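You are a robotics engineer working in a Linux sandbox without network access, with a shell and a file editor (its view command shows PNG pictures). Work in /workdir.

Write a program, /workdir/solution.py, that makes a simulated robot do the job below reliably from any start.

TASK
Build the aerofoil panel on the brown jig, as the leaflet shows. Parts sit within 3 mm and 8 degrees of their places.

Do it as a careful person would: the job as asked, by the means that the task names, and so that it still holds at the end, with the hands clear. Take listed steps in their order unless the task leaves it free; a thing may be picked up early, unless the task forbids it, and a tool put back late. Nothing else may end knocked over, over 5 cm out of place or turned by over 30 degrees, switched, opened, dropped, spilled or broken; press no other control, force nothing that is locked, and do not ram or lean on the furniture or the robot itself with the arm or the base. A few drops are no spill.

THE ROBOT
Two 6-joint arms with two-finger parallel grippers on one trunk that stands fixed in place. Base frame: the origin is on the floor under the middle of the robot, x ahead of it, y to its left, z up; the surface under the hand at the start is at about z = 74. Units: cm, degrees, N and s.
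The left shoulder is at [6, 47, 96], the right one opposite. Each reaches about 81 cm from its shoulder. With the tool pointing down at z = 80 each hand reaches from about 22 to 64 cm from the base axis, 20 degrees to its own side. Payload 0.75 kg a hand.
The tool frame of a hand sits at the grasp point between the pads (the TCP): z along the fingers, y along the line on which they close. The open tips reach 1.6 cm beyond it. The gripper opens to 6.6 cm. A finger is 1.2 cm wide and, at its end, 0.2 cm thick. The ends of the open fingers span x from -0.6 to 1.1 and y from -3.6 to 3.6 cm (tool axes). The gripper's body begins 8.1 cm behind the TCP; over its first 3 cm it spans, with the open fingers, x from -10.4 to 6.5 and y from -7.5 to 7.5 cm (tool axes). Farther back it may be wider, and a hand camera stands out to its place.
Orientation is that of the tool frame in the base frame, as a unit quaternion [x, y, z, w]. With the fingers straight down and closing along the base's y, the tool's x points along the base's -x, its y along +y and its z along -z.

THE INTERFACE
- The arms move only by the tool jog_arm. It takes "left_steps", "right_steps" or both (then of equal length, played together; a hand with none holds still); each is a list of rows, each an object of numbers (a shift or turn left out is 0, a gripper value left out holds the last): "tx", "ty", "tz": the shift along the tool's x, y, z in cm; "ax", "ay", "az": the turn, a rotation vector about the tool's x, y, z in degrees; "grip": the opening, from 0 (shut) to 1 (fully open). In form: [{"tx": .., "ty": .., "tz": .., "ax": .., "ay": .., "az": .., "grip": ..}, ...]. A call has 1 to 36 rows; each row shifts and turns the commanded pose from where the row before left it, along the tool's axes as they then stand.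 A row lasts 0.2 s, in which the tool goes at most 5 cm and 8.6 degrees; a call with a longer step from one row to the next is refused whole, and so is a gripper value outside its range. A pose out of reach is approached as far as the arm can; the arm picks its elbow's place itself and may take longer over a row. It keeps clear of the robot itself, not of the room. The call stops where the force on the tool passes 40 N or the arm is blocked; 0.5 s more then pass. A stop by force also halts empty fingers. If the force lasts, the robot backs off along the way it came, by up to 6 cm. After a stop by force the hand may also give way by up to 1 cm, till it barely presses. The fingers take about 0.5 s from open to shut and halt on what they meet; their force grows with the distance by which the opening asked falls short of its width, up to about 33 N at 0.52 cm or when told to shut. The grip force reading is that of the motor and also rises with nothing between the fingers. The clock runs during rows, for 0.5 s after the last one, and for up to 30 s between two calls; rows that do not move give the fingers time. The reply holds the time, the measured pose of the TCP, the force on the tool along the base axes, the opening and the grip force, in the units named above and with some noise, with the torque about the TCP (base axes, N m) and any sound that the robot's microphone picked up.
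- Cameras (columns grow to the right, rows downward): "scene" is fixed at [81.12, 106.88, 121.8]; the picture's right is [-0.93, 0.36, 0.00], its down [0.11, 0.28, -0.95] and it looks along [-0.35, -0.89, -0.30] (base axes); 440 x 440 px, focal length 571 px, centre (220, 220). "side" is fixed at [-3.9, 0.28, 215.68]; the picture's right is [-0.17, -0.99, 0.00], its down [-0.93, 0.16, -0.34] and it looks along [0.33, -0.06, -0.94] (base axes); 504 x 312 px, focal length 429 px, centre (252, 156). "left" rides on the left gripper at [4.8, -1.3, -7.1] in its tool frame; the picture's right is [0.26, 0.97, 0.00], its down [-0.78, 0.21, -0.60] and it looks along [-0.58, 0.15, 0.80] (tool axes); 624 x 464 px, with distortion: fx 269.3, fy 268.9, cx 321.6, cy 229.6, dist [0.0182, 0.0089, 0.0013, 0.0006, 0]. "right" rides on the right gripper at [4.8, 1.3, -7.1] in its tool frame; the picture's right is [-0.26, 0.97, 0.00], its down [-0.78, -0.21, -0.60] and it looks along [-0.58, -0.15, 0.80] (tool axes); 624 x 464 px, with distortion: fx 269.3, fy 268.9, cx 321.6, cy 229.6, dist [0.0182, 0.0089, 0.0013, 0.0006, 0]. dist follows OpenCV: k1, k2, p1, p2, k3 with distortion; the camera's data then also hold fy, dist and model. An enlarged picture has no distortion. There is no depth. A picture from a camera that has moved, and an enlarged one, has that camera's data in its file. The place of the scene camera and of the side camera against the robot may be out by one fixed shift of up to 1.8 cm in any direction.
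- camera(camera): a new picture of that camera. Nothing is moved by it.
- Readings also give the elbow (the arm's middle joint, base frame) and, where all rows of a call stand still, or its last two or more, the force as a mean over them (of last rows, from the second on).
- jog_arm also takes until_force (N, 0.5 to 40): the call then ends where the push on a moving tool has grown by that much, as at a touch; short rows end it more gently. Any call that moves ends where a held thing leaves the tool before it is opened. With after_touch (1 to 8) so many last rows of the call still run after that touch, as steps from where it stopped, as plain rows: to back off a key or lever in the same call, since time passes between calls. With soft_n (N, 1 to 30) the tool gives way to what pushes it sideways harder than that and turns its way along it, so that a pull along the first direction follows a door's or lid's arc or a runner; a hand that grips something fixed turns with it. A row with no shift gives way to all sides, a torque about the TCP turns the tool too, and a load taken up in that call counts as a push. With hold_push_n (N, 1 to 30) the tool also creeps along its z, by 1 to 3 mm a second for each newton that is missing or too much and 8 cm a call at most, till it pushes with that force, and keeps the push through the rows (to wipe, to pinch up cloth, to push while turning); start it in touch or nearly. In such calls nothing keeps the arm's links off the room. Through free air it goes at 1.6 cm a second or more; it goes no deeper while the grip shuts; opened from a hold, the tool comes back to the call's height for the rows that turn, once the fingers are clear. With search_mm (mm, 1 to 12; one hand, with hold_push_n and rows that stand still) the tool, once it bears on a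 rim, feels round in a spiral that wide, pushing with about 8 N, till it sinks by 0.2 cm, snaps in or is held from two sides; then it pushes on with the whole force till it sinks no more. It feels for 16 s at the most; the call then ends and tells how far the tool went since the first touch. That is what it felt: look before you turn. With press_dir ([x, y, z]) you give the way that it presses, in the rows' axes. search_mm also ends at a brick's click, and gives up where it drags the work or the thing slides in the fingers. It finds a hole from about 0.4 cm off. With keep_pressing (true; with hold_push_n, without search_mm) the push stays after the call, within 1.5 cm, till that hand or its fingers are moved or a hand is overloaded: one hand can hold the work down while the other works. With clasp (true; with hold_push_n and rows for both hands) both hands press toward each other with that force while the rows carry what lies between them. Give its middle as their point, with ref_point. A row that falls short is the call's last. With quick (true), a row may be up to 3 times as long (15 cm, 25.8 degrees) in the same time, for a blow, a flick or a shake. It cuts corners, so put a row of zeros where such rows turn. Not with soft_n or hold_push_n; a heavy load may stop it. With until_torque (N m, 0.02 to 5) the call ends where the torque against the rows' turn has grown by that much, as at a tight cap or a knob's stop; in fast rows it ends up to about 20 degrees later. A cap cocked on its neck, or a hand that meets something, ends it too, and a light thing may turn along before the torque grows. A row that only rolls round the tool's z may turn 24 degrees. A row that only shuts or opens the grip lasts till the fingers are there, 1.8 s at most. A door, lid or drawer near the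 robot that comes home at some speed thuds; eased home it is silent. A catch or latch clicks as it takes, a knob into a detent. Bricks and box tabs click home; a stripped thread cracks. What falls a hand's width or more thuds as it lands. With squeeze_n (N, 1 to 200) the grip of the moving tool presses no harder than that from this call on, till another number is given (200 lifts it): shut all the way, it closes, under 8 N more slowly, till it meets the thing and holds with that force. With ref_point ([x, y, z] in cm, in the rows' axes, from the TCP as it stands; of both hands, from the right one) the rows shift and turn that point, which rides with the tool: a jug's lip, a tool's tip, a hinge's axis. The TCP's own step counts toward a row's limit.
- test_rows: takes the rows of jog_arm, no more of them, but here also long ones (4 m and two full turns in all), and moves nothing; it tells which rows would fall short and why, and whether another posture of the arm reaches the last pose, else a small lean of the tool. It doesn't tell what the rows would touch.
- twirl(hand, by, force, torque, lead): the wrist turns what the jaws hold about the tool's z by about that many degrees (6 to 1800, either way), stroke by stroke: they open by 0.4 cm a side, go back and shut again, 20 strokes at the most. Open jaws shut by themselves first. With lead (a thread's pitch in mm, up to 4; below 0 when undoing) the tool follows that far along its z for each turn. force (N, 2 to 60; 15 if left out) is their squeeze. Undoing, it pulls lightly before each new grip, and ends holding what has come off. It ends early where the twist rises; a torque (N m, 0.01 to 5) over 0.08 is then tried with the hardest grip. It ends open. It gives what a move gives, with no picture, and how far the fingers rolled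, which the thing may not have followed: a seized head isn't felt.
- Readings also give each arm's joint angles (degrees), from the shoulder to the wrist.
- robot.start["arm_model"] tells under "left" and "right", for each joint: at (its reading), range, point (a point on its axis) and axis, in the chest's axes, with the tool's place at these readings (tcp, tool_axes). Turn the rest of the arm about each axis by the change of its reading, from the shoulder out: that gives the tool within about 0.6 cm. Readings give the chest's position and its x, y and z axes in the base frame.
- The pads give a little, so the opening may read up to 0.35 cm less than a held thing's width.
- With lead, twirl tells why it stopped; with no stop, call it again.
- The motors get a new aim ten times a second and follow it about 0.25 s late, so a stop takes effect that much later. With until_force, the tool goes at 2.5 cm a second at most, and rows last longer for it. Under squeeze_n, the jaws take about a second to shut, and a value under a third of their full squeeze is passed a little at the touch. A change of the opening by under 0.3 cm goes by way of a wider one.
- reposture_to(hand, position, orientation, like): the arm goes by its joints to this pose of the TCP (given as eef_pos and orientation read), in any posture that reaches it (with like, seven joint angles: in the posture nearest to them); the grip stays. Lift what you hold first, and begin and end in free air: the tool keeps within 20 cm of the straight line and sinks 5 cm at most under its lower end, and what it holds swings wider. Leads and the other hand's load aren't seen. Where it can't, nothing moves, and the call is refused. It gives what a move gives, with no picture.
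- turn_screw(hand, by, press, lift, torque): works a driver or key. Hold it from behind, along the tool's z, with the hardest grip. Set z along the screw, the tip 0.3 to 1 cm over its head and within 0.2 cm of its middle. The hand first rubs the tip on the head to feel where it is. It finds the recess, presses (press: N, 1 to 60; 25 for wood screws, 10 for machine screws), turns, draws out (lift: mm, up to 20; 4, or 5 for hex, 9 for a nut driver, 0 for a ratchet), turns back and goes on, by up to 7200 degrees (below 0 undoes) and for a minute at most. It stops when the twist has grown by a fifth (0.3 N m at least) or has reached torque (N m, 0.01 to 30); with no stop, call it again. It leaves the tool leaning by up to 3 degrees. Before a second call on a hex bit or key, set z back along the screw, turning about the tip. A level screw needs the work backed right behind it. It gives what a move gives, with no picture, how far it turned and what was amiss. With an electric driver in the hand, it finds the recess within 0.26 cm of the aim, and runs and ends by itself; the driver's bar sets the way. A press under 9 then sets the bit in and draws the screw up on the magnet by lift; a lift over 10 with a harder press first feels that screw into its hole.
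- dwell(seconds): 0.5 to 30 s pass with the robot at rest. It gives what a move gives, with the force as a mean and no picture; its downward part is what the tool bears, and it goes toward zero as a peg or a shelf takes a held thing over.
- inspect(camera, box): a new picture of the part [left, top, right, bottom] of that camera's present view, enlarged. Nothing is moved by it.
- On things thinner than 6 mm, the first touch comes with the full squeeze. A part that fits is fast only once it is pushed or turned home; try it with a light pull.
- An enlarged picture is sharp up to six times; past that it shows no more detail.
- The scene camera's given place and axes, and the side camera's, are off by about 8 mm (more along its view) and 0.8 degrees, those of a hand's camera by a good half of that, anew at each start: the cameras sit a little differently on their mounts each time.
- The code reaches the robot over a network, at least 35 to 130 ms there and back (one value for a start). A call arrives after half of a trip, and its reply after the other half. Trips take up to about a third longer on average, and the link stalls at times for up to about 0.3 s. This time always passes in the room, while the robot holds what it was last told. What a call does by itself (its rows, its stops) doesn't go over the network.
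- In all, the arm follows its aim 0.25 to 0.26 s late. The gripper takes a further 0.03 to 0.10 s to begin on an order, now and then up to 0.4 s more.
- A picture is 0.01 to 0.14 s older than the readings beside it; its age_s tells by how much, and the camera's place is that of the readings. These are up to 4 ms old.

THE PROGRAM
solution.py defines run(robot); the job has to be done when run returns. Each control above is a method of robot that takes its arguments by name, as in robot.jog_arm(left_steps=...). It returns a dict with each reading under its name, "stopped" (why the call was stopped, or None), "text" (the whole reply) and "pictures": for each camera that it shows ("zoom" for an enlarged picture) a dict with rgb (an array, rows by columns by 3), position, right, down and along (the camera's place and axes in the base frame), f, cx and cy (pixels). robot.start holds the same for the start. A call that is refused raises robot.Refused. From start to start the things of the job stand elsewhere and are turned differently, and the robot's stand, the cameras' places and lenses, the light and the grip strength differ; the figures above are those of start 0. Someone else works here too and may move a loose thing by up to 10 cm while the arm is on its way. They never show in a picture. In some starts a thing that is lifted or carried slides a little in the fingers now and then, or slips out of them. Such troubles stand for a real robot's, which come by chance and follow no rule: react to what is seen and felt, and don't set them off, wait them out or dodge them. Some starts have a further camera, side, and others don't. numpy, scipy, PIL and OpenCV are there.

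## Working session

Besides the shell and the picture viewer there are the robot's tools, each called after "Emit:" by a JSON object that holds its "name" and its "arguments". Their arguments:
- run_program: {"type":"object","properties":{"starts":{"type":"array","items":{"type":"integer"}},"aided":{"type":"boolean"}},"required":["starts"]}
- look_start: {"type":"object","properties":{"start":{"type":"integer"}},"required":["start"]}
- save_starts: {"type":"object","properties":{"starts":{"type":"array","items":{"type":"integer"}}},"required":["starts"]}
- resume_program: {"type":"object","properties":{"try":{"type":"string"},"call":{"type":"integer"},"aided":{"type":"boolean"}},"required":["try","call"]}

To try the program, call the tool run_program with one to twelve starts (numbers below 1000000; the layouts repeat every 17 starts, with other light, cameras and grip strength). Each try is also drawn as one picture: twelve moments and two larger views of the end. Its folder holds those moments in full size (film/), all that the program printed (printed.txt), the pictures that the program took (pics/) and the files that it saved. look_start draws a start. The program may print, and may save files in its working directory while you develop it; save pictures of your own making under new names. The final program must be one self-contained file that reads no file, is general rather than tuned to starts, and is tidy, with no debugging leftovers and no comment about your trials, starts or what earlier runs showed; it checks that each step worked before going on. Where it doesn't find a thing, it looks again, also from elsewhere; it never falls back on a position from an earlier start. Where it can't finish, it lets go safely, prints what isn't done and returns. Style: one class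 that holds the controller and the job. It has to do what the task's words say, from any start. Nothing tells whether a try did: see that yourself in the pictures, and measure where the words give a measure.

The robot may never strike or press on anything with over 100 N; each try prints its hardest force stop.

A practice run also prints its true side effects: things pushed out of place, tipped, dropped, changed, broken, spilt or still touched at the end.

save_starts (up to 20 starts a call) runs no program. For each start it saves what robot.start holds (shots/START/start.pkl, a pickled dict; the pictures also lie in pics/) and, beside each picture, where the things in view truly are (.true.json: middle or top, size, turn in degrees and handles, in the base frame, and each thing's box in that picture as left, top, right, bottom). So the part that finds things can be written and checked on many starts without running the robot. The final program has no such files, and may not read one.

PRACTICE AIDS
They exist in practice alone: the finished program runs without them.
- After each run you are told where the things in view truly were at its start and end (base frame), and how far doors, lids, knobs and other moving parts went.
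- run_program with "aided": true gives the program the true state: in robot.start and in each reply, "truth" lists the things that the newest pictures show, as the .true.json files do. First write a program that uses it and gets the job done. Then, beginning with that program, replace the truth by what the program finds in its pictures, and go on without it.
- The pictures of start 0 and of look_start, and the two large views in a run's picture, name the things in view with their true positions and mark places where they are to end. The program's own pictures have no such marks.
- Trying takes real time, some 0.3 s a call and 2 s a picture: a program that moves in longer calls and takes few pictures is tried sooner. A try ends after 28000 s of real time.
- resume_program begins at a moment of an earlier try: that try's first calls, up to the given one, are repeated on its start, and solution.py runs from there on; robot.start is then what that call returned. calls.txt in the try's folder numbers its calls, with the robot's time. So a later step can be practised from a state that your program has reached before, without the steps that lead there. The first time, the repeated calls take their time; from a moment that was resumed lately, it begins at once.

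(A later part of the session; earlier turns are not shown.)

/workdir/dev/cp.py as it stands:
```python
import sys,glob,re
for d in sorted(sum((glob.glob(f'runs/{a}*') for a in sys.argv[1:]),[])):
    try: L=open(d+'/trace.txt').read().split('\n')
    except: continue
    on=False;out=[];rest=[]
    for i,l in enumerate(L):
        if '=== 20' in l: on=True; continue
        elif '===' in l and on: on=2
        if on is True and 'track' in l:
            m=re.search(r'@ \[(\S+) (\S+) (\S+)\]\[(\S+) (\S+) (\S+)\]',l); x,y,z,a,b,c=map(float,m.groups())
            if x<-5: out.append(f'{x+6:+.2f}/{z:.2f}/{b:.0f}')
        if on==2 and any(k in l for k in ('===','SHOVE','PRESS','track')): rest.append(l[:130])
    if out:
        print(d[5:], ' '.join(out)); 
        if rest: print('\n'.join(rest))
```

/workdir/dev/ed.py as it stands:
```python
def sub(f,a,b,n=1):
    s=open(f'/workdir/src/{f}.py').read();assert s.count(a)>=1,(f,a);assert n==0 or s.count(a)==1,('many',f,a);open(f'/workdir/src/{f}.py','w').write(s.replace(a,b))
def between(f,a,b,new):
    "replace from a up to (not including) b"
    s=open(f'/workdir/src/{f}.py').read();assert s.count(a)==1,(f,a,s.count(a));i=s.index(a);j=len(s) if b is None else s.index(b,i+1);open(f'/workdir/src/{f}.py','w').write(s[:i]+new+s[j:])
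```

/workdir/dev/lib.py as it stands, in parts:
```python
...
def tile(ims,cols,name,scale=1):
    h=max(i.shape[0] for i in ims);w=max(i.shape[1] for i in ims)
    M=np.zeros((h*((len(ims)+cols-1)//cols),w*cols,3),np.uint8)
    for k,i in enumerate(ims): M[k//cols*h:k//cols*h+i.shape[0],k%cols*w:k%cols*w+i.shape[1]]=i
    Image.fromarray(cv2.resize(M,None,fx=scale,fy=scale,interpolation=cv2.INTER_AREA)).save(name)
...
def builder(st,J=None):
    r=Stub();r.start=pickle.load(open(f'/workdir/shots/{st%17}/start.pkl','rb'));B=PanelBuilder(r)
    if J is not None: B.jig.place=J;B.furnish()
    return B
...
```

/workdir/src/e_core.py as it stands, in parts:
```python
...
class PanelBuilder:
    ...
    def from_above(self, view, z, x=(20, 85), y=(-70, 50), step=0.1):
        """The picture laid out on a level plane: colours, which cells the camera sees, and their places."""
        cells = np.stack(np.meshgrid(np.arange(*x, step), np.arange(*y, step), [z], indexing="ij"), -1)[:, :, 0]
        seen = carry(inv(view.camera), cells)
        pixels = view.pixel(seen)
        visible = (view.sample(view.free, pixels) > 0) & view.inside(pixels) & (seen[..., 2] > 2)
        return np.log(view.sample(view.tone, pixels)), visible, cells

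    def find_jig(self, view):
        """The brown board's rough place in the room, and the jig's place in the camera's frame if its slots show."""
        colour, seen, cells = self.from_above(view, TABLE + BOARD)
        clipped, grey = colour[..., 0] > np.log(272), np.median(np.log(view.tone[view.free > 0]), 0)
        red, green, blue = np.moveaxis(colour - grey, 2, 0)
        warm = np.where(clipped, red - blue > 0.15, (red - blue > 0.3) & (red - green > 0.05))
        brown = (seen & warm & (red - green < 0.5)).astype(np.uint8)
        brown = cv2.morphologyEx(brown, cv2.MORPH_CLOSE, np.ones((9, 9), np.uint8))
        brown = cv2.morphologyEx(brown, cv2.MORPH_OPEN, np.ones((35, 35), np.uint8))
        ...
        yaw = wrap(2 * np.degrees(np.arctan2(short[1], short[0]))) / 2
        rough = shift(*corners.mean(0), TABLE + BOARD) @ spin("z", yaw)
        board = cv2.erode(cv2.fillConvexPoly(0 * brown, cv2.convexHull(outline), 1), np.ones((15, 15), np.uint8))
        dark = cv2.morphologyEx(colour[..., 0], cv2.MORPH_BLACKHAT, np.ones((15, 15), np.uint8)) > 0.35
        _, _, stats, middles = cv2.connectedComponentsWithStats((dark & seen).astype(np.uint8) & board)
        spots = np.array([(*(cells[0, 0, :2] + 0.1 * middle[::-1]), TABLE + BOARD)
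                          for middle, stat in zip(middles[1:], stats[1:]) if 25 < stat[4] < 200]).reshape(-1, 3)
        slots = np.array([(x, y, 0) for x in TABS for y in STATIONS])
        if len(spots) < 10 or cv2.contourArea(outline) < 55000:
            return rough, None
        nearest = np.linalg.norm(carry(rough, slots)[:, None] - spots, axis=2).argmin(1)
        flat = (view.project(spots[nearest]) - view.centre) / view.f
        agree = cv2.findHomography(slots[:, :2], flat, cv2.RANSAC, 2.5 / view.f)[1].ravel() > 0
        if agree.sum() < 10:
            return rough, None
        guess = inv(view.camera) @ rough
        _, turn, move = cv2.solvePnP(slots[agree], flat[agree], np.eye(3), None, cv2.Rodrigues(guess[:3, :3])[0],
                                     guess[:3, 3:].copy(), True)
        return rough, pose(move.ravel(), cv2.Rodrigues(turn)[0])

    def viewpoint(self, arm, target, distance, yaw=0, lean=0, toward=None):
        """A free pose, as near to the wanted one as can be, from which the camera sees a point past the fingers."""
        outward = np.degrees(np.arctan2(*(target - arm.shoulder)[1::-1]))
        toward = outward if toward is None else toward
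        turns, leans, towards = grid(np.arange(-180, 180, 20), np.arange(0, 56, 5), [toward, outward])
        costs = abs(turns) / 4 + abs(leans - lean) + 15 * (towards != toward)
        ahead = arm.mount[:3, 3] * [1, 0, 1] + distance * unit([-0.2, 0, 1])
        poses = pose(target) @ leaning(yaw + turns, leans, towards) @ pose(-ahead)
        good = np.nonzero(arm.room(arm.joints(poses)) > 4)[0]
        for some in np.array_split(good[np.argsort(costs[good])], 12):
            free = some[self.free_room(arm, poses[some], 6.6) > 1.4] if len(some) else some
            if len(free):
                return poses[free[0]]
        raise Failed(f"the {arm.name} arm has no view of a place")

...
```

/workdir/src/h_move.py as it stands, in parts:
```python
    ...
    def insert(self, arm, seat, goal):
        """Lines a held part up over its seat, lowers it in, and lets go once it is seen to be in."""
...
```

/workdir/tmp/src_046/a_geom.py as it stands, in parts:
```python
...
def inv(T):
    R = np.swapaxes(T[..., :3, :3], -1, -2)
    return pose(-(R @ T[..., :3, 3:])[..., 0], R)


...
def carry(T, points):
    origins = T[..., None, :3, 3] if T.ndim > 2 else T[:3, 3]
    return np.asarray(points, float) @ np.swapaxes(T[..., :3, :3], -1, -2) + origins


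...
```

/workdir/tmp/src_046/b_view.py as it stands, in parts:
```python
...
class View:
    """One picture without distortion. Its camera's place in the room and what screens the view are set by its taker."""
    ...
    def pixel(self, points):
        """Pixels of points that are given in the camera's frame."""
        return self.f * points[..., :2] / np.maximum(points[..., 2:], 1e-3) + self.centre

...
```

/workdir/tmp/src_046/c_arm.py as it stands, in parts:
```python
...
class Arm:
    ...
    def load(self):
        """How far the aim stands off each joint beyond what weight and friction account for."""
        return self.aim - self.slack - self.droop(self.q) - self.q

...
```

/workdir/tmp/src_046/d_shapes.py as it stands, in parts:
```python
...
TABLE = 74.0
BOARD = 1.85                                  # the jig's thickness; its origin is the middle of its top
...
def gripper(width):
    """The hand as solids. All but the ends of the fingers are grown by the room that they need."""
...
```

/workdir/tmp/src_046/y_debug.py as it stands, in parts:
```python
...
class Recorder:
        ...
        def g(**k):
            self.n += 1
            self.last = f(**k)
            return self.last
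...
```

```bash
cd /workdir; cat dev/r5.py; cat dv.sh mk.sh; cat src/y_debug.py; cat src/z_run.py
```

```text
from lib import *
rows=[]
for st in list(range(400,560)):
    if not os.path.exists(f'/workdir/shots/{st}/start.pkl'): continue
    r=Stub();r.start=pickle.load(open(f'/workdir/shots/{st}/start.pkl','rb'))
    if 'B' not in dir(): B=PanelBuilder(r)
    for name in ('right','left'):
        arm=Arm(name,r.start);v=View(r.start['pictures'][name]);m0=arm.mount
        free=v.valid.copy()
        for t in v.pixel(carry(inv(arm.mount),gripper(6.6).triangles)): cv2.fillConvexPoly(free,np.clip(t,-3000,3000).astype(np.int32),0)
        ok=B.seat_camera(arm,v);d=log6(inv(m0)@arm.mount)
        raw=r.start['pictures'][name]['rgb'].astype(np.float32);g=raw.mean(2)
        med=np.median(v.rgb[free>0],0);l=np.log(med+10)
        clip=(v.rgb[free>0].max(1)>250).mean()
        noise=np.median(abs(g-cv2.GaussianBlur(g,(0,0),1.5))[free>0])
        s=cv2.GaussianBlur(g,(0,0),.5);a=np.hypot(*np.gradient(s));b=np.hypot(*np.gradient(cv2.GaussianBlur(g,(0,0),2)))
        e=(b>np.percentile(b,98));sharp=np.percentile(a[e],90)/np.percentile(b[e],90)
        rows.append((st,name=='left',med.mean(),l[0]-l[2],l[1]-(l[0]+l[2])/2,clip,noise,sharp,ok,np.linalg.norm(d[:3]),np.linalg.norm(d[3:]),v.f))
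R=np.array(rows,float);np.save('../tmp/cams.npy',R)
for k,n in enumerate('bright warm green clip noise sharp ok dpos dang f'.split(),2):
    o=np.argsort(R[:,k]);f=lambda i:f"{int(R[i,0])}{'rl'[int(R[i,1])]}:{R[i,k]:.2f}"
    print(n.ljust(7),*map(f,o[:5]),f'| {np.median(R[:,k]):.2f} |',*map(f,o[-5:]))
#!/bin/sh
# dv.sh 'ONLY' [RUN STEP]
cd /workdir
python - "$@" <<'P'
import os,sys,pickle,base64,zlib
s=None
if len(sys.argv)>2:
    d=pickle.load(open(f'runs/{sys.argv[2]}/log.pkl','rb'))['snaps'][int(sys.argv[3])];s=base64.b64encode(zlib.compress(pickle.dumps(d))).decode();print('resume at call',d['n'])
open('src/x2.py','w').write(f'\n\nONLY = {sys.argv[1]}\nSTATE = {s!r}\nDROPS = {os.environ.get("DROPS", [])}\n')
P
./mk.sh y_debug.py x1.py x2.py
#!/bin/sh
cd /workdir/src; cat a_geom.py b_view.py c_arm.py d_shapes.py d_kinds.py e_core.py f_find.py g_plan.py h_move.py i_job.py "$@" > ../solution.py; python -m py_compile ../solution.py


import pickle, time, os, sys, traceback
from PIL import Image
np.set_printoptions(precision=2, suppress=True, linewidth=200)


def overlay(view, items, screens=None, scale=1):
    im = cv2.resize(np.clip(view.rgb, 0, 255).astype(np.uint8), None, fx=scale, fy=scale, interpolation=cv2.INTER_CUBIC)
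    for k, (shape, place) in enumerate(items):
        scr = np.concatenate([view.fingers] + [carry(T, s.triangles) for s, T in items if T is not place]) if screens is None else screens
        P, _ = view.edges(shape, place, scr, 2.5 / scale)
        for u in (view.pixel(carry(place, P)) + .5) * scale - .5:
            im[int(round(u[1])), int(round(u[0]))] = [(0, 255, 0), (255, 0, 255), (0, 255, 255), (255, 255, 0)][k % 4]
    return im


class Recorder:
    def __init__(self, robot):
        self.robot, self.start, self.n, self.pictures = robot, robot.start, 0, []
    def __getattr__(self, name):
        if name.startswith('__') or name == 'robot':
        f = getattr(self.robot, name)
        if not callable(f) or isinstance(f, type):
            return f
        def g(**k):
            self.n += 1
            self.last = f(**k)
            return self.last
        return g


def run(robot):
    PanelBuilder(robot).build()
```

```bash
cd /workdir/dev; cat > r6.py <<'E'
from lib import *
ims=[]
for r in sorted(glob.glob('/workdir/runs/056_start*'))+['/workdir/runs/047_start339','/workdir/runs/047_start332']+glob.glob('/workdir/runs/04[3-6]_start209'):
    st=int(r.split('start')[1]);B=builder(st)
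    for arm in B.arms[:1]:
        fs=sorted(glob.glob(r+f'/pics/*_{arm.name}.png'),key=lambda f:int(f.split('/')[-1].split('_')[0]))[1:2]
        for f in fs:
            pic=json.load(open(f[:-3]+'json'));pic['rgb']=np.array(Image.open(f).convert('RGB'));v=View(pic);v.free=v.valid.copy()
            for t in v.pixel(carry(inv(arm.mount),gripper(6.6).triangles)): cv2.fillConvexPoly(v.free,np.clip(t,-3000,3000).astype(np.int32),0)
            colour,seen,cells=B.from_above(v,TABLE+BOARD)
            w=colour[...,0]-colour[...,2];g=colour[...,0]-colour[...,1]
            print(os.path.basename(r),np.percentile(w[seen],[5,10,20,30,50,70,80,90]),np.percentile(g[seen],[10,20,50,80,90]))
            a=(np.exp(colour)-25).clip(0,255).astype(np.uint8)*seen[...,None]
            b=cv2.applyColorMap(((w+.2)*255).clip(0,255).astype(np.uint8),cv2.COLORMAP_JET)[...,::-1]*seen[...,None]
            ims.append(np.r_[a,b][::-1,::-1][::3,::3])
tile(ims,5,'../tmp/m.png')
E
python r6.py
```

```text
056_start332 [0.02 0.02 0.03 0.04 0.11 0.25 0.55 0.58] [-0.01 -0.01  0.03  0.2   0.21]
056_start339 [-0.09 -0.08 -0.08 -0.07  0.02  0.18  0.43  0.47] [-0.05 -0.05 -0.    0.15  0.17]
056_start417 [0.1  0.11 0.12 0.12 0.2  0.36 0.63 0.66] [0.03 0.03 0.07 0.24 0.25]
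056_start429 [-0.02 -0.    0.    0.01  0.09  0.27  0.51  0.55] [-0.01 -0.01  0.03  0.19  0.2 ]
056_start430 [-0.08 -0.07 -0.06 -0.05  0.03  0.22  0.43  0.48] [-0.03 -0.02  0.02  0.17  0.18]
056_start450 [0.05 0.06 0.06 0.07 0.13 0.37 0.59 0.62] [0.02 0.03 0.06 0.23 0.24]
056_start480 [-0.11 -0.09 -0.09 -0.08  0.    0.19  0.43  0.46] [-0.05 -0.04 -0.    0.16  0.17]
056_start486 [-0.01 -0.    0.01  0.01  0.07  0.26  0.51  0.54] [-0.01 -0.01  0.02  0.19  0.19]
056_start519 [0.02 0.03 0.03 0.04 0.12 0.29 0.56 0.59] [-0.    0.    0.04  0.21  0.22]
056_start521 [-0.09 -0.06 -0.06 -0.06  0.    0.28  0.46  0.5 ] [-0.05 -0.04 -0.    0.16  0.17]
056_start523 [0.07 0.09 0.1  0.1  0.17 0.29 0.6  0.64] [0.04 0.04 0.08 0.24 0.25]
056_start552 [-0.02 -0.01 -0.01 -0.    0.07  0.3   0.51  0.54] [-0.    0.    0.04  0.2   0.21]
047_start339 [-0.09 -0.08 -0.08 -0.07  0.02  0.18  0.43  0.47] [-0.05 -0.05 -0.    0.15  0.17]
047_start332 [0.02 0.02 0.03 0.04 0.11 0.25 0.55 0.58] [-0.01 -0.01  0.03  0.2   0.21]
043_start209 [-0.03 -0.02 -0.01 -0.    0.08  0.27  0.48  0.52] [-0.03 -0.03  0.01  0.16  0.17]
```

View /workdir/tmp/m.png

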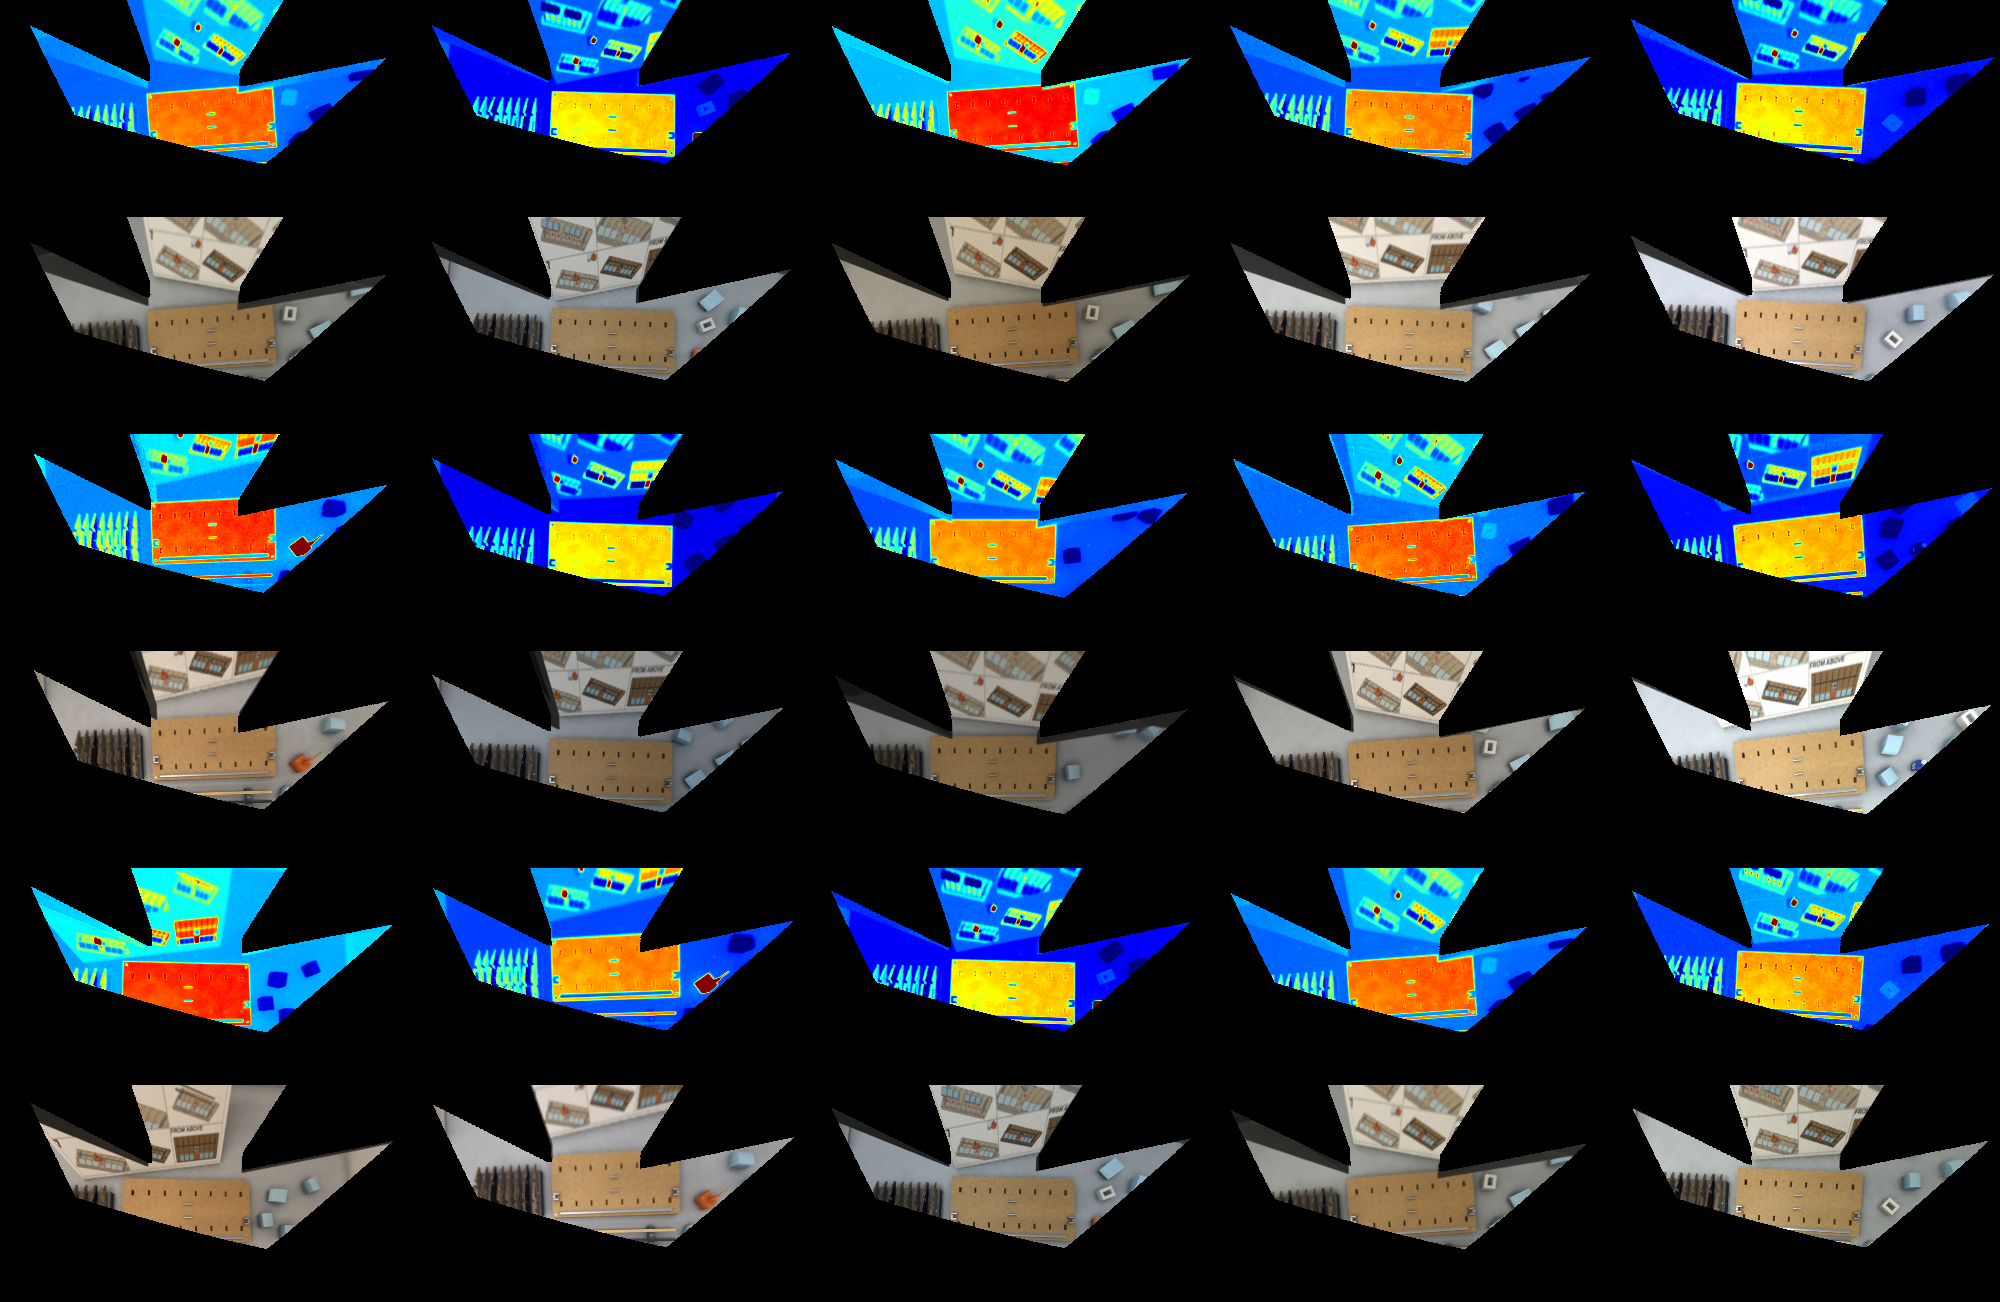

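```bash
cd /workdir; python - <<'E'
import sys;sys.path.insert(0,'dev')
from ed import sub
sub('e_core','''        clipped, grey = colour[..., 0] > np.log(272), np.median(np.log(view.tone[view.free > 0]), 0)
        red, green, blue = np.moveaxis(colour - grey, 2, 0)
        warm = np.where(clipped, red - blue > 0.15, (red - blue > 0.3) & (red - green > 0.05))
        brown = (seen & warm & (red - green < 0.5)).astype(np.uint8)
''','''        if not seen.any():
            return None, None
        redder = colour[..., :1] - colour[..., 1:]
        than_green, than_blue = np.moveaxis(redder - np.percentile(redder[seen], 20, axis=0), 2, 0)     # table: 0
        warm = np.where(colour[..., 0] > np.log(272), than_blue > 0.17, (than_blue > 0.33) & (than_green > 0.05))
        brown = (seen & warm & (than_green < 0.5)).astype(np.uint8)
''')
E
cd dev; cat > r7.py <<'E'
from lib import *
rng=np.random.default_rng(0);G=([1,1,1],[.85,1,1.1],[1.12,1,.86],[.5,.5,.5],[1.45,1.45,1.45]);tot=np.zeros((len(G),2),int)
for r in sorted(glob.glob('/workdir/runs/0[345]*_start*')):
    if not any(os.path.basename(r).startswith(a) for a in sys.argv[1:]): continue
    try: st=int(r.split('start')[1])
    except: continue
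    B=builder(st)
    for arm in B.arms:
        fs=sorted(glob.glob(r+f'/pics/*_{arm.name}.png'),key=lambda f:int(f.split('/')[-1].split('_')[0]))
        fs=[f for f in fs if int(f.split('/')[-1].split('_')[0])<45][1:2]
        for f in fs:
            pic=json.load(open(f[:-3]+'json'));rgb=np.array(Image.open(f).convert('RGB')).astype(float);o=''
            for k,g in enumerate(G):
                pic['rgb']=np.clip(rgb*g,0,255);v=View(pic);v.free=v.valid.copy()
                for t in v.pixel(carry(inv(arm.mount),gripper(6.6).triangles)): cv2.fillConvexPoly(v.free,np.clip(t,-3000,3000).astype(np.int32),0)
                a,b=B.find_jig(v);tot[k]+=[b is not None,1];o+='+' if b is not None else 'r' if a is not None else '-'
            if o!='+'*len(G): print(os.path.basename(r),os.path.basename(f),o,flush=True)
print(tot)
E
(python r7.py 056 047 043 > ../tmp/a.txt &  python r7.py 044 046 037 > ../tmp/b.txt; wait); cat ../tmp/a.txt ../tmp/b.txt
```

```text
043_start121 006_right.png rrrrr
043_start122 006_right.png r+rr+
043_start209 027_left.png +r+rr
047_start335 006_right.png rrrrr
047_start336 006_right.png rrrrr
047_start338 006_right.png rrrrr
056_start450 006_right.png rrrr+
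056_start523 006_right.png rrrrr
[[64 71]
 [64 71]
 [64 71]
 [63 71]
 [65 71]]
037_start1001 006_right.png rrrrr
037_start1033 006_right.png rrrrr
037_start1039 006_right.png rrrr+
037_start1050 006_right.png rrrrr
037_start1054 006_right.png +++r+
037_start209 027_left.png +r+r-
044_start308 006_right.png +++r+
046_start318 006_right.png rrrrr
046_start319 006_right.png rrrrr
046_start320 006_right.png r+rr+
046_start321 006_right.png +++r+
046_start325 006_right.png rrrrr
[[63 71]
 [63 71]
 [63 71]
 [59 71]
 [64 71]]
```

```bash
cd /workdir/dev; cat > r8.py <<'E'
from lib import *
G=([1,1,1],[.85,1,1.1],[1.12,1,.86],[.5,.5,.5],[1.45,1.45,1.45])
for run in '043_start121 043_start122 047_start335 047_start336 047_start338 056_start450 056_start523 037_start1001 037_start1033 037_start1039 037_start1050 046_start318 046_start319 046_start325 056_start332'.split():
    r='/workdir/runs/'+run;st=int(r.split('start')[1]);B=builder(st);arm=B.right
    fs=sorted(glob.glob(r+f'/pics/*_{arm.name}.png'),key=lambda f:int(f.split('/')[-1].split('_')[0]))
    O=[]
    for f in fs[1:28 if run=='056_start332' else 3]:
        pic=json.load(open(f[:-3]+'json'));rgb=np.array(Image.open(f).convert('RGB')).astype(float);o=''
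        for k,g in enumerate(G):
            pic['rgb']=np.clip(rgb*g,0,255);v=View(pic);v.free=v.valid.copy()
            for t in v.pixel(carry(inv(arm.mount),gripper(6.6).triangles)): cv2.fillConvexPoly(v.free,np.clip(t,-3000,3000).astype(np.int32),0)
            a,b=B.find_jig(v);o+='+' if b is not None else 'r' if a is not None else '-'
        O.append(o)
    print(run,*O,flush=True)
E
python r8.py; cd ..; python dev/us2.py 056; python dev/cp.py 056 | tail -30; python dev/fs.py 056 | tail -30
```

```text
043_start121 rrrrr rrrrr
043_start122 r+rr+ +++++
047_start335 rrrrr +++++
047_start336 rrrrr +++++
047_start338 rrrrr +++++
056_start450 rrrr+ rrrrr
056_start523 rrrrr +++++
037_start1001 rrrrr +++++
037_start1033 rrrrr +++++
037_start1039 rrrr+ rrrrr
037_start1050 rrrrr +++++
046_start318 rrrrr +++++
046_start319 rrrrr +++++
046_start325 rrrrr rrrrr
056_start332 +++++ +++r+ +++++ rrrrr rrrrr +++++ rrrrr rrrrr +++++ rrrrr rrrrr +++++ rrrrr rrrr+ +++++ rrrrr rrrrr +++++ rrrrr +++++ +++++ rrrrr +++++ rrrrr rrrrr r+rr+ +++++
056_start339 steady x -0.03 +0.09@1.18 -0.03@0.75 -0.05@0.29 -0.02@0.10 -0.01@0.10 +0.00@0.12 => +0.05 z-0.02 yaw 0.0 roll -0.1 IN
056_start417 steady x +0.02 +0.07@1.30 -0.00@0.85 -0.00@0.76 +0.00@0.31 +0.01@0.14 +0.01@0.14 => +0.07 z+0.00 yaw 0.1 roll 0.5 IN
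056_start429 steady x -0.04 -0.21@1.09 +0.08@0.90 +0.13@0.87 -0.12@0.16 -0.10@0.11 +0.00@0.15 -0.01@0.12 => +0.03 z+0.04 yaw 0.0 roll -0.2 IN
056_start430 steady x -0.04 -0.12@0.83 -0.12@0.51 -0.01@0.23 -0.01@0.15 +0.01@0.14 -0.00@0.13 => +0.08 z-0.02 yaw 0.1 roll 0.2 IN
056_start450 steady x -0.02 -0.19@0.95 +0.21@0.91 +0.25@0.84 +0.25@0.86 => +0.26 z+0.76 yaw -0.4 roll -0.6 
056_start480 steady x -0.03 -0.05@1.35 -0.10@0.99 -0.03@0.50 -0.01@0.16 -0.01@0.16 -0.00@0.16 +0.01@0.15 => +0.07 z-0.03 yaw 0.0 roll 0.3 IN
056_start486 steady x +0.07 +0.04@1.24 +0.01@0.94 -0.09@0.28 -0.02@0.13 -0.02@0.11 -0.04@0.12 -0.02@0.11 => +0.06 z-0.03 yaw 0.0 roll -0.2 IN
056_start519 steady x +0.02 +0.03@1.11 +0.08@0.90 -0.02@0.45 -0.08@0.12 -0.05@0.06 +0.01@0.07 -0.00@0.08 => +0.07 z-0.02 yaw 0.0 roll 0.4 IN
056_start521 steady x -0.06 -0.12@1.33 +0.02@1.13 +0.04@0.74 -0.03@0.31 -0.01@0.10 -0.02@0.11 -0.03@0.12 => +0.06 z-0.06 yaw 0.0 roll 0.1 IN
056_start523 steady x -0.01 +0.24@1.63 -0.14@1.11 -0.05@0.89 +0.11@0.82 +0.09@0.81 => +0.15 z+0.66 yaw -0.3 roll -0.9 
056_start552 steady x -0.02 -0.06@0.98 -0.04@0.71 +0.00@0.32 -0.00@0.12 +0.01@0.11 +0.01@0.11 +0.00@0.11 => +0.06 z+0.02 yaw 0.0 roll 0.4 IN
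056_start339 -0.08/-0.02/-0 +0.02/-0.03/0 +0.04/-0.12/0 +0.14/-0.02/-0 +0.04/-0.05/-0 +0.02/-0.03/-1 +0.04/-0.08/0
056_start417 -0.06/0.00/0 +0.09/-0.02/-0 +0.05/0.05/-0 +0.02/-0.01/0 +0.03/-0.01/0 +0.02/-0.07/-1 +0.18/0.09/-1
056_start429 +0.06/0.01/-1 +0.06/0.01/-0 +0.04/0.04/0 +0.00/0.03/-0 -0.07/0.02/-0 +0.05/0.00/0 +0.05/0.02/0
056_start430 +0.03/-0.04/-0 -0.05/0.07/-0 -0.17/0.04/0 +0.07/0.08/1 -0.01/0.05/-1 -0.10/-0.03/-0 +0.13/0.03/-0
 871  === 4 plywood rib -2.3
 874  track r ok [.69 .68] [.04 .01 -.07][.8 .0 -.4] @ [.04 -2.29 -.07][.8 .0 -.4]
 874  === 9 foam block -13.8
 876  track r ok [1.00 .97] [-.17 -.01 .03][.6 -.3 -.1] @ [-6.17 -13.81 .03][.6 -.3 -.1]
056_start450 -0.02/0.04/0 -0.10/0.06/-0 +0.02/0.01/-0 +0.08/-0.01/0 -0.01/0.03/-0 +0.02/0.01/-0 +0.02/0.00/-0
056_start480 +0.07/-0.02/-0 -0.03/0.02/-0 +0.08/-0.04/-1 -0.07/-0.05/-0 -0.08/-0.05/-1 +0.04/-0.09/-0 +0.13/0.00/0
056_start486 +0.02/0.04/-0 -0.09/0.00/0 -0.12/0.03/-0 +0.21/-0.04/-1 +0.04/-0.00/-1 +0.01/0.04/-0 +0.02/0.01/-0
056_start519 -0.12/-0.01/-0 +0.02/-0.01/-0 -0.11/-0.06/-0 +0.03/-0.05/0 +0.04/-0.09/0 +0.09/-0.08/-0 +0.09/-0.04/1
056_start521 -0.02/0.02/-0 -0.07/0.00/-1 +0.15/0.03/-1 +0.01/-0.02/-0 +0.01/-0.06/-0 -0.05/0.06/-0 +0.06/-0.04/-1
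056_start523 -0.08/0.07/4 +0.16/0.05/-0 +0.02/-0.03/0 -0.15/0.04/-1 +0.04/-0.02/-1 -0.02/0.10/0 -0.04/-0.02/-0
 891  === 12 foam block 4.6
 894  track r ok [1.00 .98] [-.19 .02 .04][-.0 -.4 -.0] @ [-6.19 4.62 .04][-.0 -.4 -.0]
 894  PRESS foam block
 894  SHOVE [1.00 -.00 .00] [.19]
 907  track r ok [1.00 .95] [.04 .02 .11][-.2 .8 .0] @ [-5.96 4.62 .11][-.2 .8 .0]
056_start552 +0.09/-0.07/0 +0.13/-0.10/-0 +0.14/0.08/-0 -0.07/0.05/-0 -0.04/-0.02/-1 +0.09/-0.03/-1 +0.09/-0.08/0
 873  === 14 foam block 13.8
 875  track l ok [1.00 .99] [.03 .04 .05][-.1 .2 .0] @ [-5.97 13.84 .05][-.1 .2 .0]
056_start339   0 -3:-0.18>-0.08 -2:-0.01>+0.02 -1:+0.05>+0.02 +1:+0.05>+0.04 +2:+0.02>+0.04 +3:+0.02>+0.04
056_start417   0 -3:-0.05>-0.06 -2:+0.06>+0.09 -1:+0.05>+0.05 +1:-0.01>+0.02 +2:-0.03>+0.02 +3:+0.03>+0.03
056_start429   0 -3:+0.06>+0.06 -2:+0.06>+0.06 -1:-0.01>+0.00 +1:-0.03>-0.07 +2:+0.04>+0.05 +3:+0.11>+0.05
056_start430   0 -3:-0.18>-0.17 -2:+0.07>+0.07 -1:-0.02>-0.05 +1:+0.07>-0.01 +2:+0.07>+0.03 +3:-0.15>-0.10
056_start450   1 -3:+0.09>+0.02 -2:+0.09>+0.02 -1:+0.00>+0.02 +1:+0.00>-0.01 +2:-0.12>-0.10 +3:-0.02>-0.02
056_start480   0 -3:+0.06>+0.08 -2:-0.16>-0.07 -1:-0.17>-0.08 +1:-0.06>-0.03 +2:+0.00>+0.07 +3:-0.03>+0.04
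056_start486   0 -3:-0.18>-0.12 -2:+0.05>+0.04 -1:+0.12>+0.01 +1:-0.03>+0.02 +2:+0.02>+0.02 +3:-0.10>-0.09
056_start519   0 -3:-0.17>-0.12 -2:-0.01>+0.02 -1:-0.17>-0.11 +1:+0.01>+0.03 +2:-0.03>+0.09 +3:-0.01>+0.04
056_start521   2 -3:+0.05>-0.02 -2:-0.16>-0.07 -1:-0.01>-0.05 +1:-0.07>+0.01 +2:+0.03>+0.06 +3:-0.02>+0.01
056_start523   2 -3:-0.05>-0.08 -2:+0.08>+0.04 -1:+0.10>-0.02 +1:-0.01>-0.15 +2:-0.09>-0.04 +3:+0.03>+0.02
056_start552   0 -3:-0.11>-0.04 -2:+0.06>+0.09 -1:-0.04>-0.07 +1:-0.01>+0.09 +2:+0.01>+0.09 +3:+0.04>+0.13
[-0.01363636  0.02166667  0.04621212] [0.08006884 0.04620715 0.03596148] [-0.18   -0.17   -0.0475 -0.01    0.05    0.09    0.1135]
0 48 [-0.1  -0.05  0.    0.02  0.05  0.1   0.11]
1 18 [-0.14 -0.12 -0.06 -0.01  0.03  0.08  0.09]
```

```bash
cd /workdir/dev; cat > r9.py <<'E'
from lib import *
ims=[]
for run,ks in (('056_start332',(4,5,7,8,10,11)),('043_start121',(1,2,3)),('056_start450',(1,2,3)),('046_start325',(1,2,3))):
    r='/workdir/runs/'+run;st=int(r.split('start')[1]);B=builder(st);arm=B.right
    fs=sorted(glob.glob(r+f'/pics/*_{arm.name}.png'),key=lambda f:int(f.split('/')[-1].split('_')[0]))
    for k in ks:
        f=fs[k];pic=json.load(open(f[:-3]+'json'));pic['rgb']=np.array(Image.open(f).convert('RGB'));v=View(pic);v.free=v.valid.copy()
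        for t in v.pixel(carry(inv(arm.mount),gripper(6.6).triangles)): cv2.fillConvexPoly(v.free,np.clip(t,-3000,3000).astype(np.int32),0)
        a,b=B.find_jig(v);im=pic['rgb'].copy();cv2.putText(im,f'{run} {k} {b is not None} {a[:2,3]}',(5,20),0,.6,(255,255,0),2);ims.append(im)
tile(ims,3,'../tmp/m.png',.8)
E
python r9.py
```

```text
(no output)
```

View /workdir/tmp/m.png

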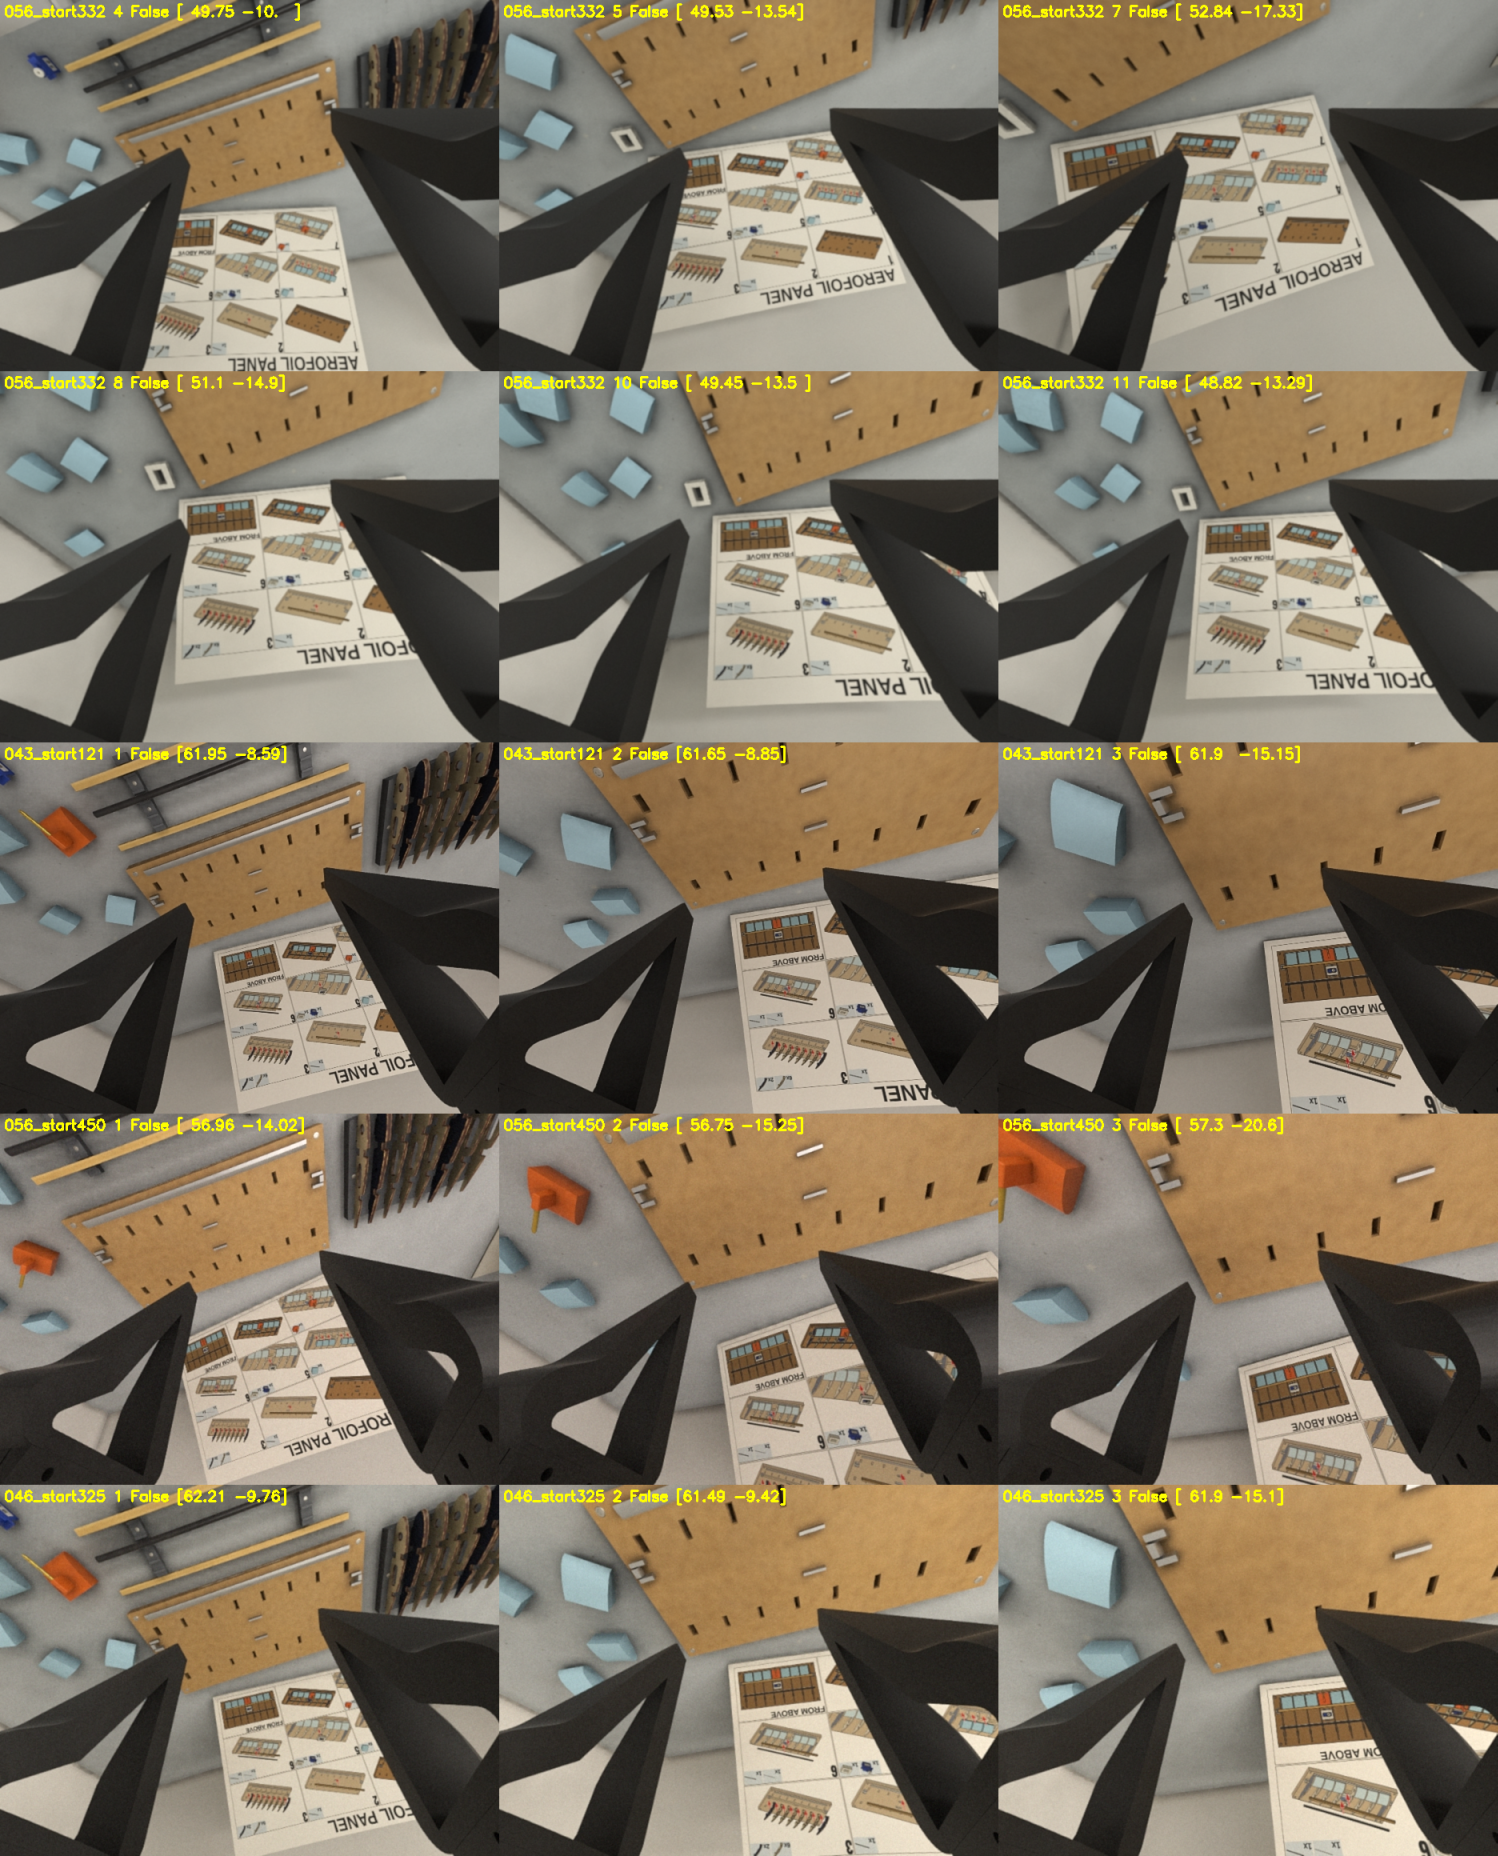

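```bash
cd /workdir; grep -n "def jig" -A 16 src/d_shapes.py; grep -n "^TABS\|^STATIONS\|^BOARD\|^TABLE" src/*.py; cd dev; cat > r10.py <<'E'
from lib import *
import inspect,textwrap
src=open('/workdir/src/e_core.py').read();a=src.index('    def find_jig');b=src.index('    def viewpoint')
s=textwrap.dedent(src[a:b]).replace("    if len(spots) < 10 or","    global INFO;INFO=[len(spots),int(cv2.contourArea(outline)),np.round(sorted(cv2.minAreaRect(outline)[1])),None]\n    if len(spots) < 10 or").replace("    if agree.sum() < 10","    INFO[3]=agree.sum()\n    if agree.sum() < 10")
exec(s)
for r in sorted(glob.glob('/workdir/runs/0[345]*_start*')):
    if not any(os.path.basename(r).startswith(a) for a in sys.argv[1:]): continue
    try: st=int(r.split('start')[1])
    except: continue
    B=builder(st)
    for arm in B.arms:
        fs=sorted(glob.glob(r+f'/pics/*_{arm.name}.png'),key=lambda f:int(f.split('/')[-1].split('_')[0]))
        fs=[f for f in fs if int(f.split('/')[-1].split('_')[0])<45][1:2]
        for f in fs:
            pic=json.load(open(f[:-3]+'json'));pic['rgb']=np.array(Image.open(f).convert('RGB'));v=View(pic);v.free=v.valid.copy()
            for t in v.pixel(carry(inv(arm.mount),gripper(6.6).triangles)): cv2.fillConvexPoly(v.free,np.clip(t,-3000,3000).astype(np.int32),0)
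            a,b=find_jig(B,v);print(os.path.basename(r),arm.name,b is not None,*INFO)
E
python r10.py 046 056 047
```

```text
49:def jig():
50-    shape = Shape().box(span(0, 9.47), span(0, 18.96), (-BOARD, 0), True, caps=(False, False))
51-    for y in STATIONS:
52-        half = 0.34 if abs(y) > 16 else 0.24
53-        for x in TABS:
54-            shape.loft(rectangle(span(x, 0.75), span(y, half), -0.19),
55-                       rectangle(span(x, 0.84), span(y, half + 0.09), 0),
56-                       caps=(False, False), rims=("foot", True), hollow=True, seams=False)
57-    shape.prism([(-8.5, 0), (-7.53, 0), (-8.11, 0.38), (-8.58, 0.38)], span(0, 16.5))
58-    for x in (-2.2, 1.8):
59-        shape.box(span(x, 0.15), span(0, 1.2), (0, 0.46), True)
60-    for end in (-1, 1):
61-        for s in (-1, 1):
62-            shape.loft(rectangle((-3.28 + s * 0.425, -3.28 + s), (end * 16.68, end * 18.3), 0),
63-                       rectangle((-3.28 + s * 0.6, -3.28 + s), (end * 16.68, end * 18.3), 0.71), rims=("foot", True))
64-        shape.loft(rectangle(span(-3.28, 0.44), (end * 17.65, end * 18.4), 0),
65-                   rectangle(span(-3.28, 0.44), (end * 17.8, end * 18.4), 0.71), rims=("foot", True))
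src/d_shapes.py:5:TABLE = 74.0
src/d_shapes.py:6:BOARD = 1.85                                  # the jig's thickness; its origin is the middle of its top
src/d_shapes.py:7:STATIONS = np.array([-16.2, -11.5, -6.9, -2.3, 2.3, 6.9, 11.5, 16.2])
src/d_shapes.py:8:TABS = (-5.4, 5.2)
046_start318 right False 14 53446 [164. 373.] None
046_start318 left True 16 60589 [172. 380.] 14
046_start319 right False 13 52919 [163. 375.] None
046_start319 left True 17 59222 [166. 388.] 14
046_start320 right False 17 54724 [168. 373.] None
046_start320 left True 17 59442 [164. 394.] 14
046_start321 right True 16 56301 [175. 386.] 14
046_start321 left True 16 56906 [164. 365.] 15
046_start322 right True 15 56711 [165. 372.] 14
046_start322 left True 17 61301 [170. 383.] 15
046_start323 right True 14 57096 [170. 380.] 13
046_start323 left True 16 58640 [170. 372.] 15
046_start324 right True 16 59345 [169. 376.] 14
046_start324 left True 18 63457 [173. 384.] 16
046_start325 right False 15 52883 [179. 363.] None
046_start325 left True 19 69750 [183. 403.] 16
046_start326 right True 19 59985 [168. 379.] 16
046_start326 left True 18 60381 [168. 380.] 16
046_start327 right True 18 58476 [167. 372.] 14
046_start327 left True 17 60597 [166. 385.] 15
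046_start328 right True 17 60119 [172. 378.] 14
046_start328 left True 16 63557 [176. 385.] 15
046_start329 right True 14 57209 [168. 377.] 13
046_start329 left True 18 57467 [163. 372.] 14
047_start330 right True 19 58893 [172. 376.] 15
047_start330 left True 18 64834 [185. 380.] 15
047_start331 right True 17 59109 [174. 387.] 15
047_start331 left True 18 59712 [167. 383.] 14
047_start332 right True 16 57723 [168. 377.] 14
047_start332 left True 19 69124 [184. 400.] 16
047_start333 right True 17 59155 [169. 374.] 14
047_start333 left True 18 65210 [177. 386.] 16
047_start334 right True 15 56744 [170. 371.] 14
047_start334 left True 16 63386 [172. 396.] 14
047_start335 right False 14 53563 [163. 370.] None
047_start335 left True 16 62011 [171. 380.] 15
047_start336 right False 13 53837 [165. 376.] None
047_start336 left True 15 56527 [163. 380.] 14
047_start337 right True 18 59041 [170. 380.] 16
047_start337 left True 18 61276 [166. 397.] 15
047_start338 right False 17 52565 [171. 375.] None
047_start338 left True 17 56531 [163. 365.] 14
047_start339 right True 18 57400 [165. 372.] 14
047_start339 left True 21 65322 [176. 394.] 15
047_start340 right True 15 55642 [167. 374.] 13
047_start340 left True 18 62341 [174. 381.] 14
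047_start341 right True 15 62183 [174. 387.] 14
047_start341 left True 17 60352 [169. 378.] 15
056_start332 right True 16 57809 [168. 377.] 14
056_start339 right True 18 57649 [165. 371.] 14
056_start339 left True 20 65231 [175. 396.] 15
056_start417 right True 18 61198 [171. 382.] 15
056_start417 left True 16 64161 [177. 388.] 15
056_start429 right True 17 60246 [169. 379.] 14
056_start429 left True 16 59327 [164. 385.] 15
056_start430 right True 17 62997 [176. 385.] 14
056_start430 left True 19 64166 [176. 386.] 15
056_start450 right False 17 54455 [166. 371.] None
056_start450 left True 16 63710 [173. 394.] 14
056_start480 right True 17 57628 [165. 370.] 14
056_start480 left True 18 58095 [162. 380.] 15
056_start486 right True 15 57988 [169. 375.] 14
056_start486 left True 19 62994 [176. 381.] 14
056_start519 right True 17 59500 [171. 376.] 14
056_start519 left True 19 66829 [181. 390.] 16
056_start521 right True 15 61390 [177. 385.] 14
056_start521 left True 16 63225 [172. 395.] 14
056_start523 right False 13 53603 [166. 381.] None
056_start523 left True 15 59478 [166. 390.] 14
056_start552 right True 17 57659 [172. 382.] 15
056_start552 left True 18 62034 [170. 387.] 14
```

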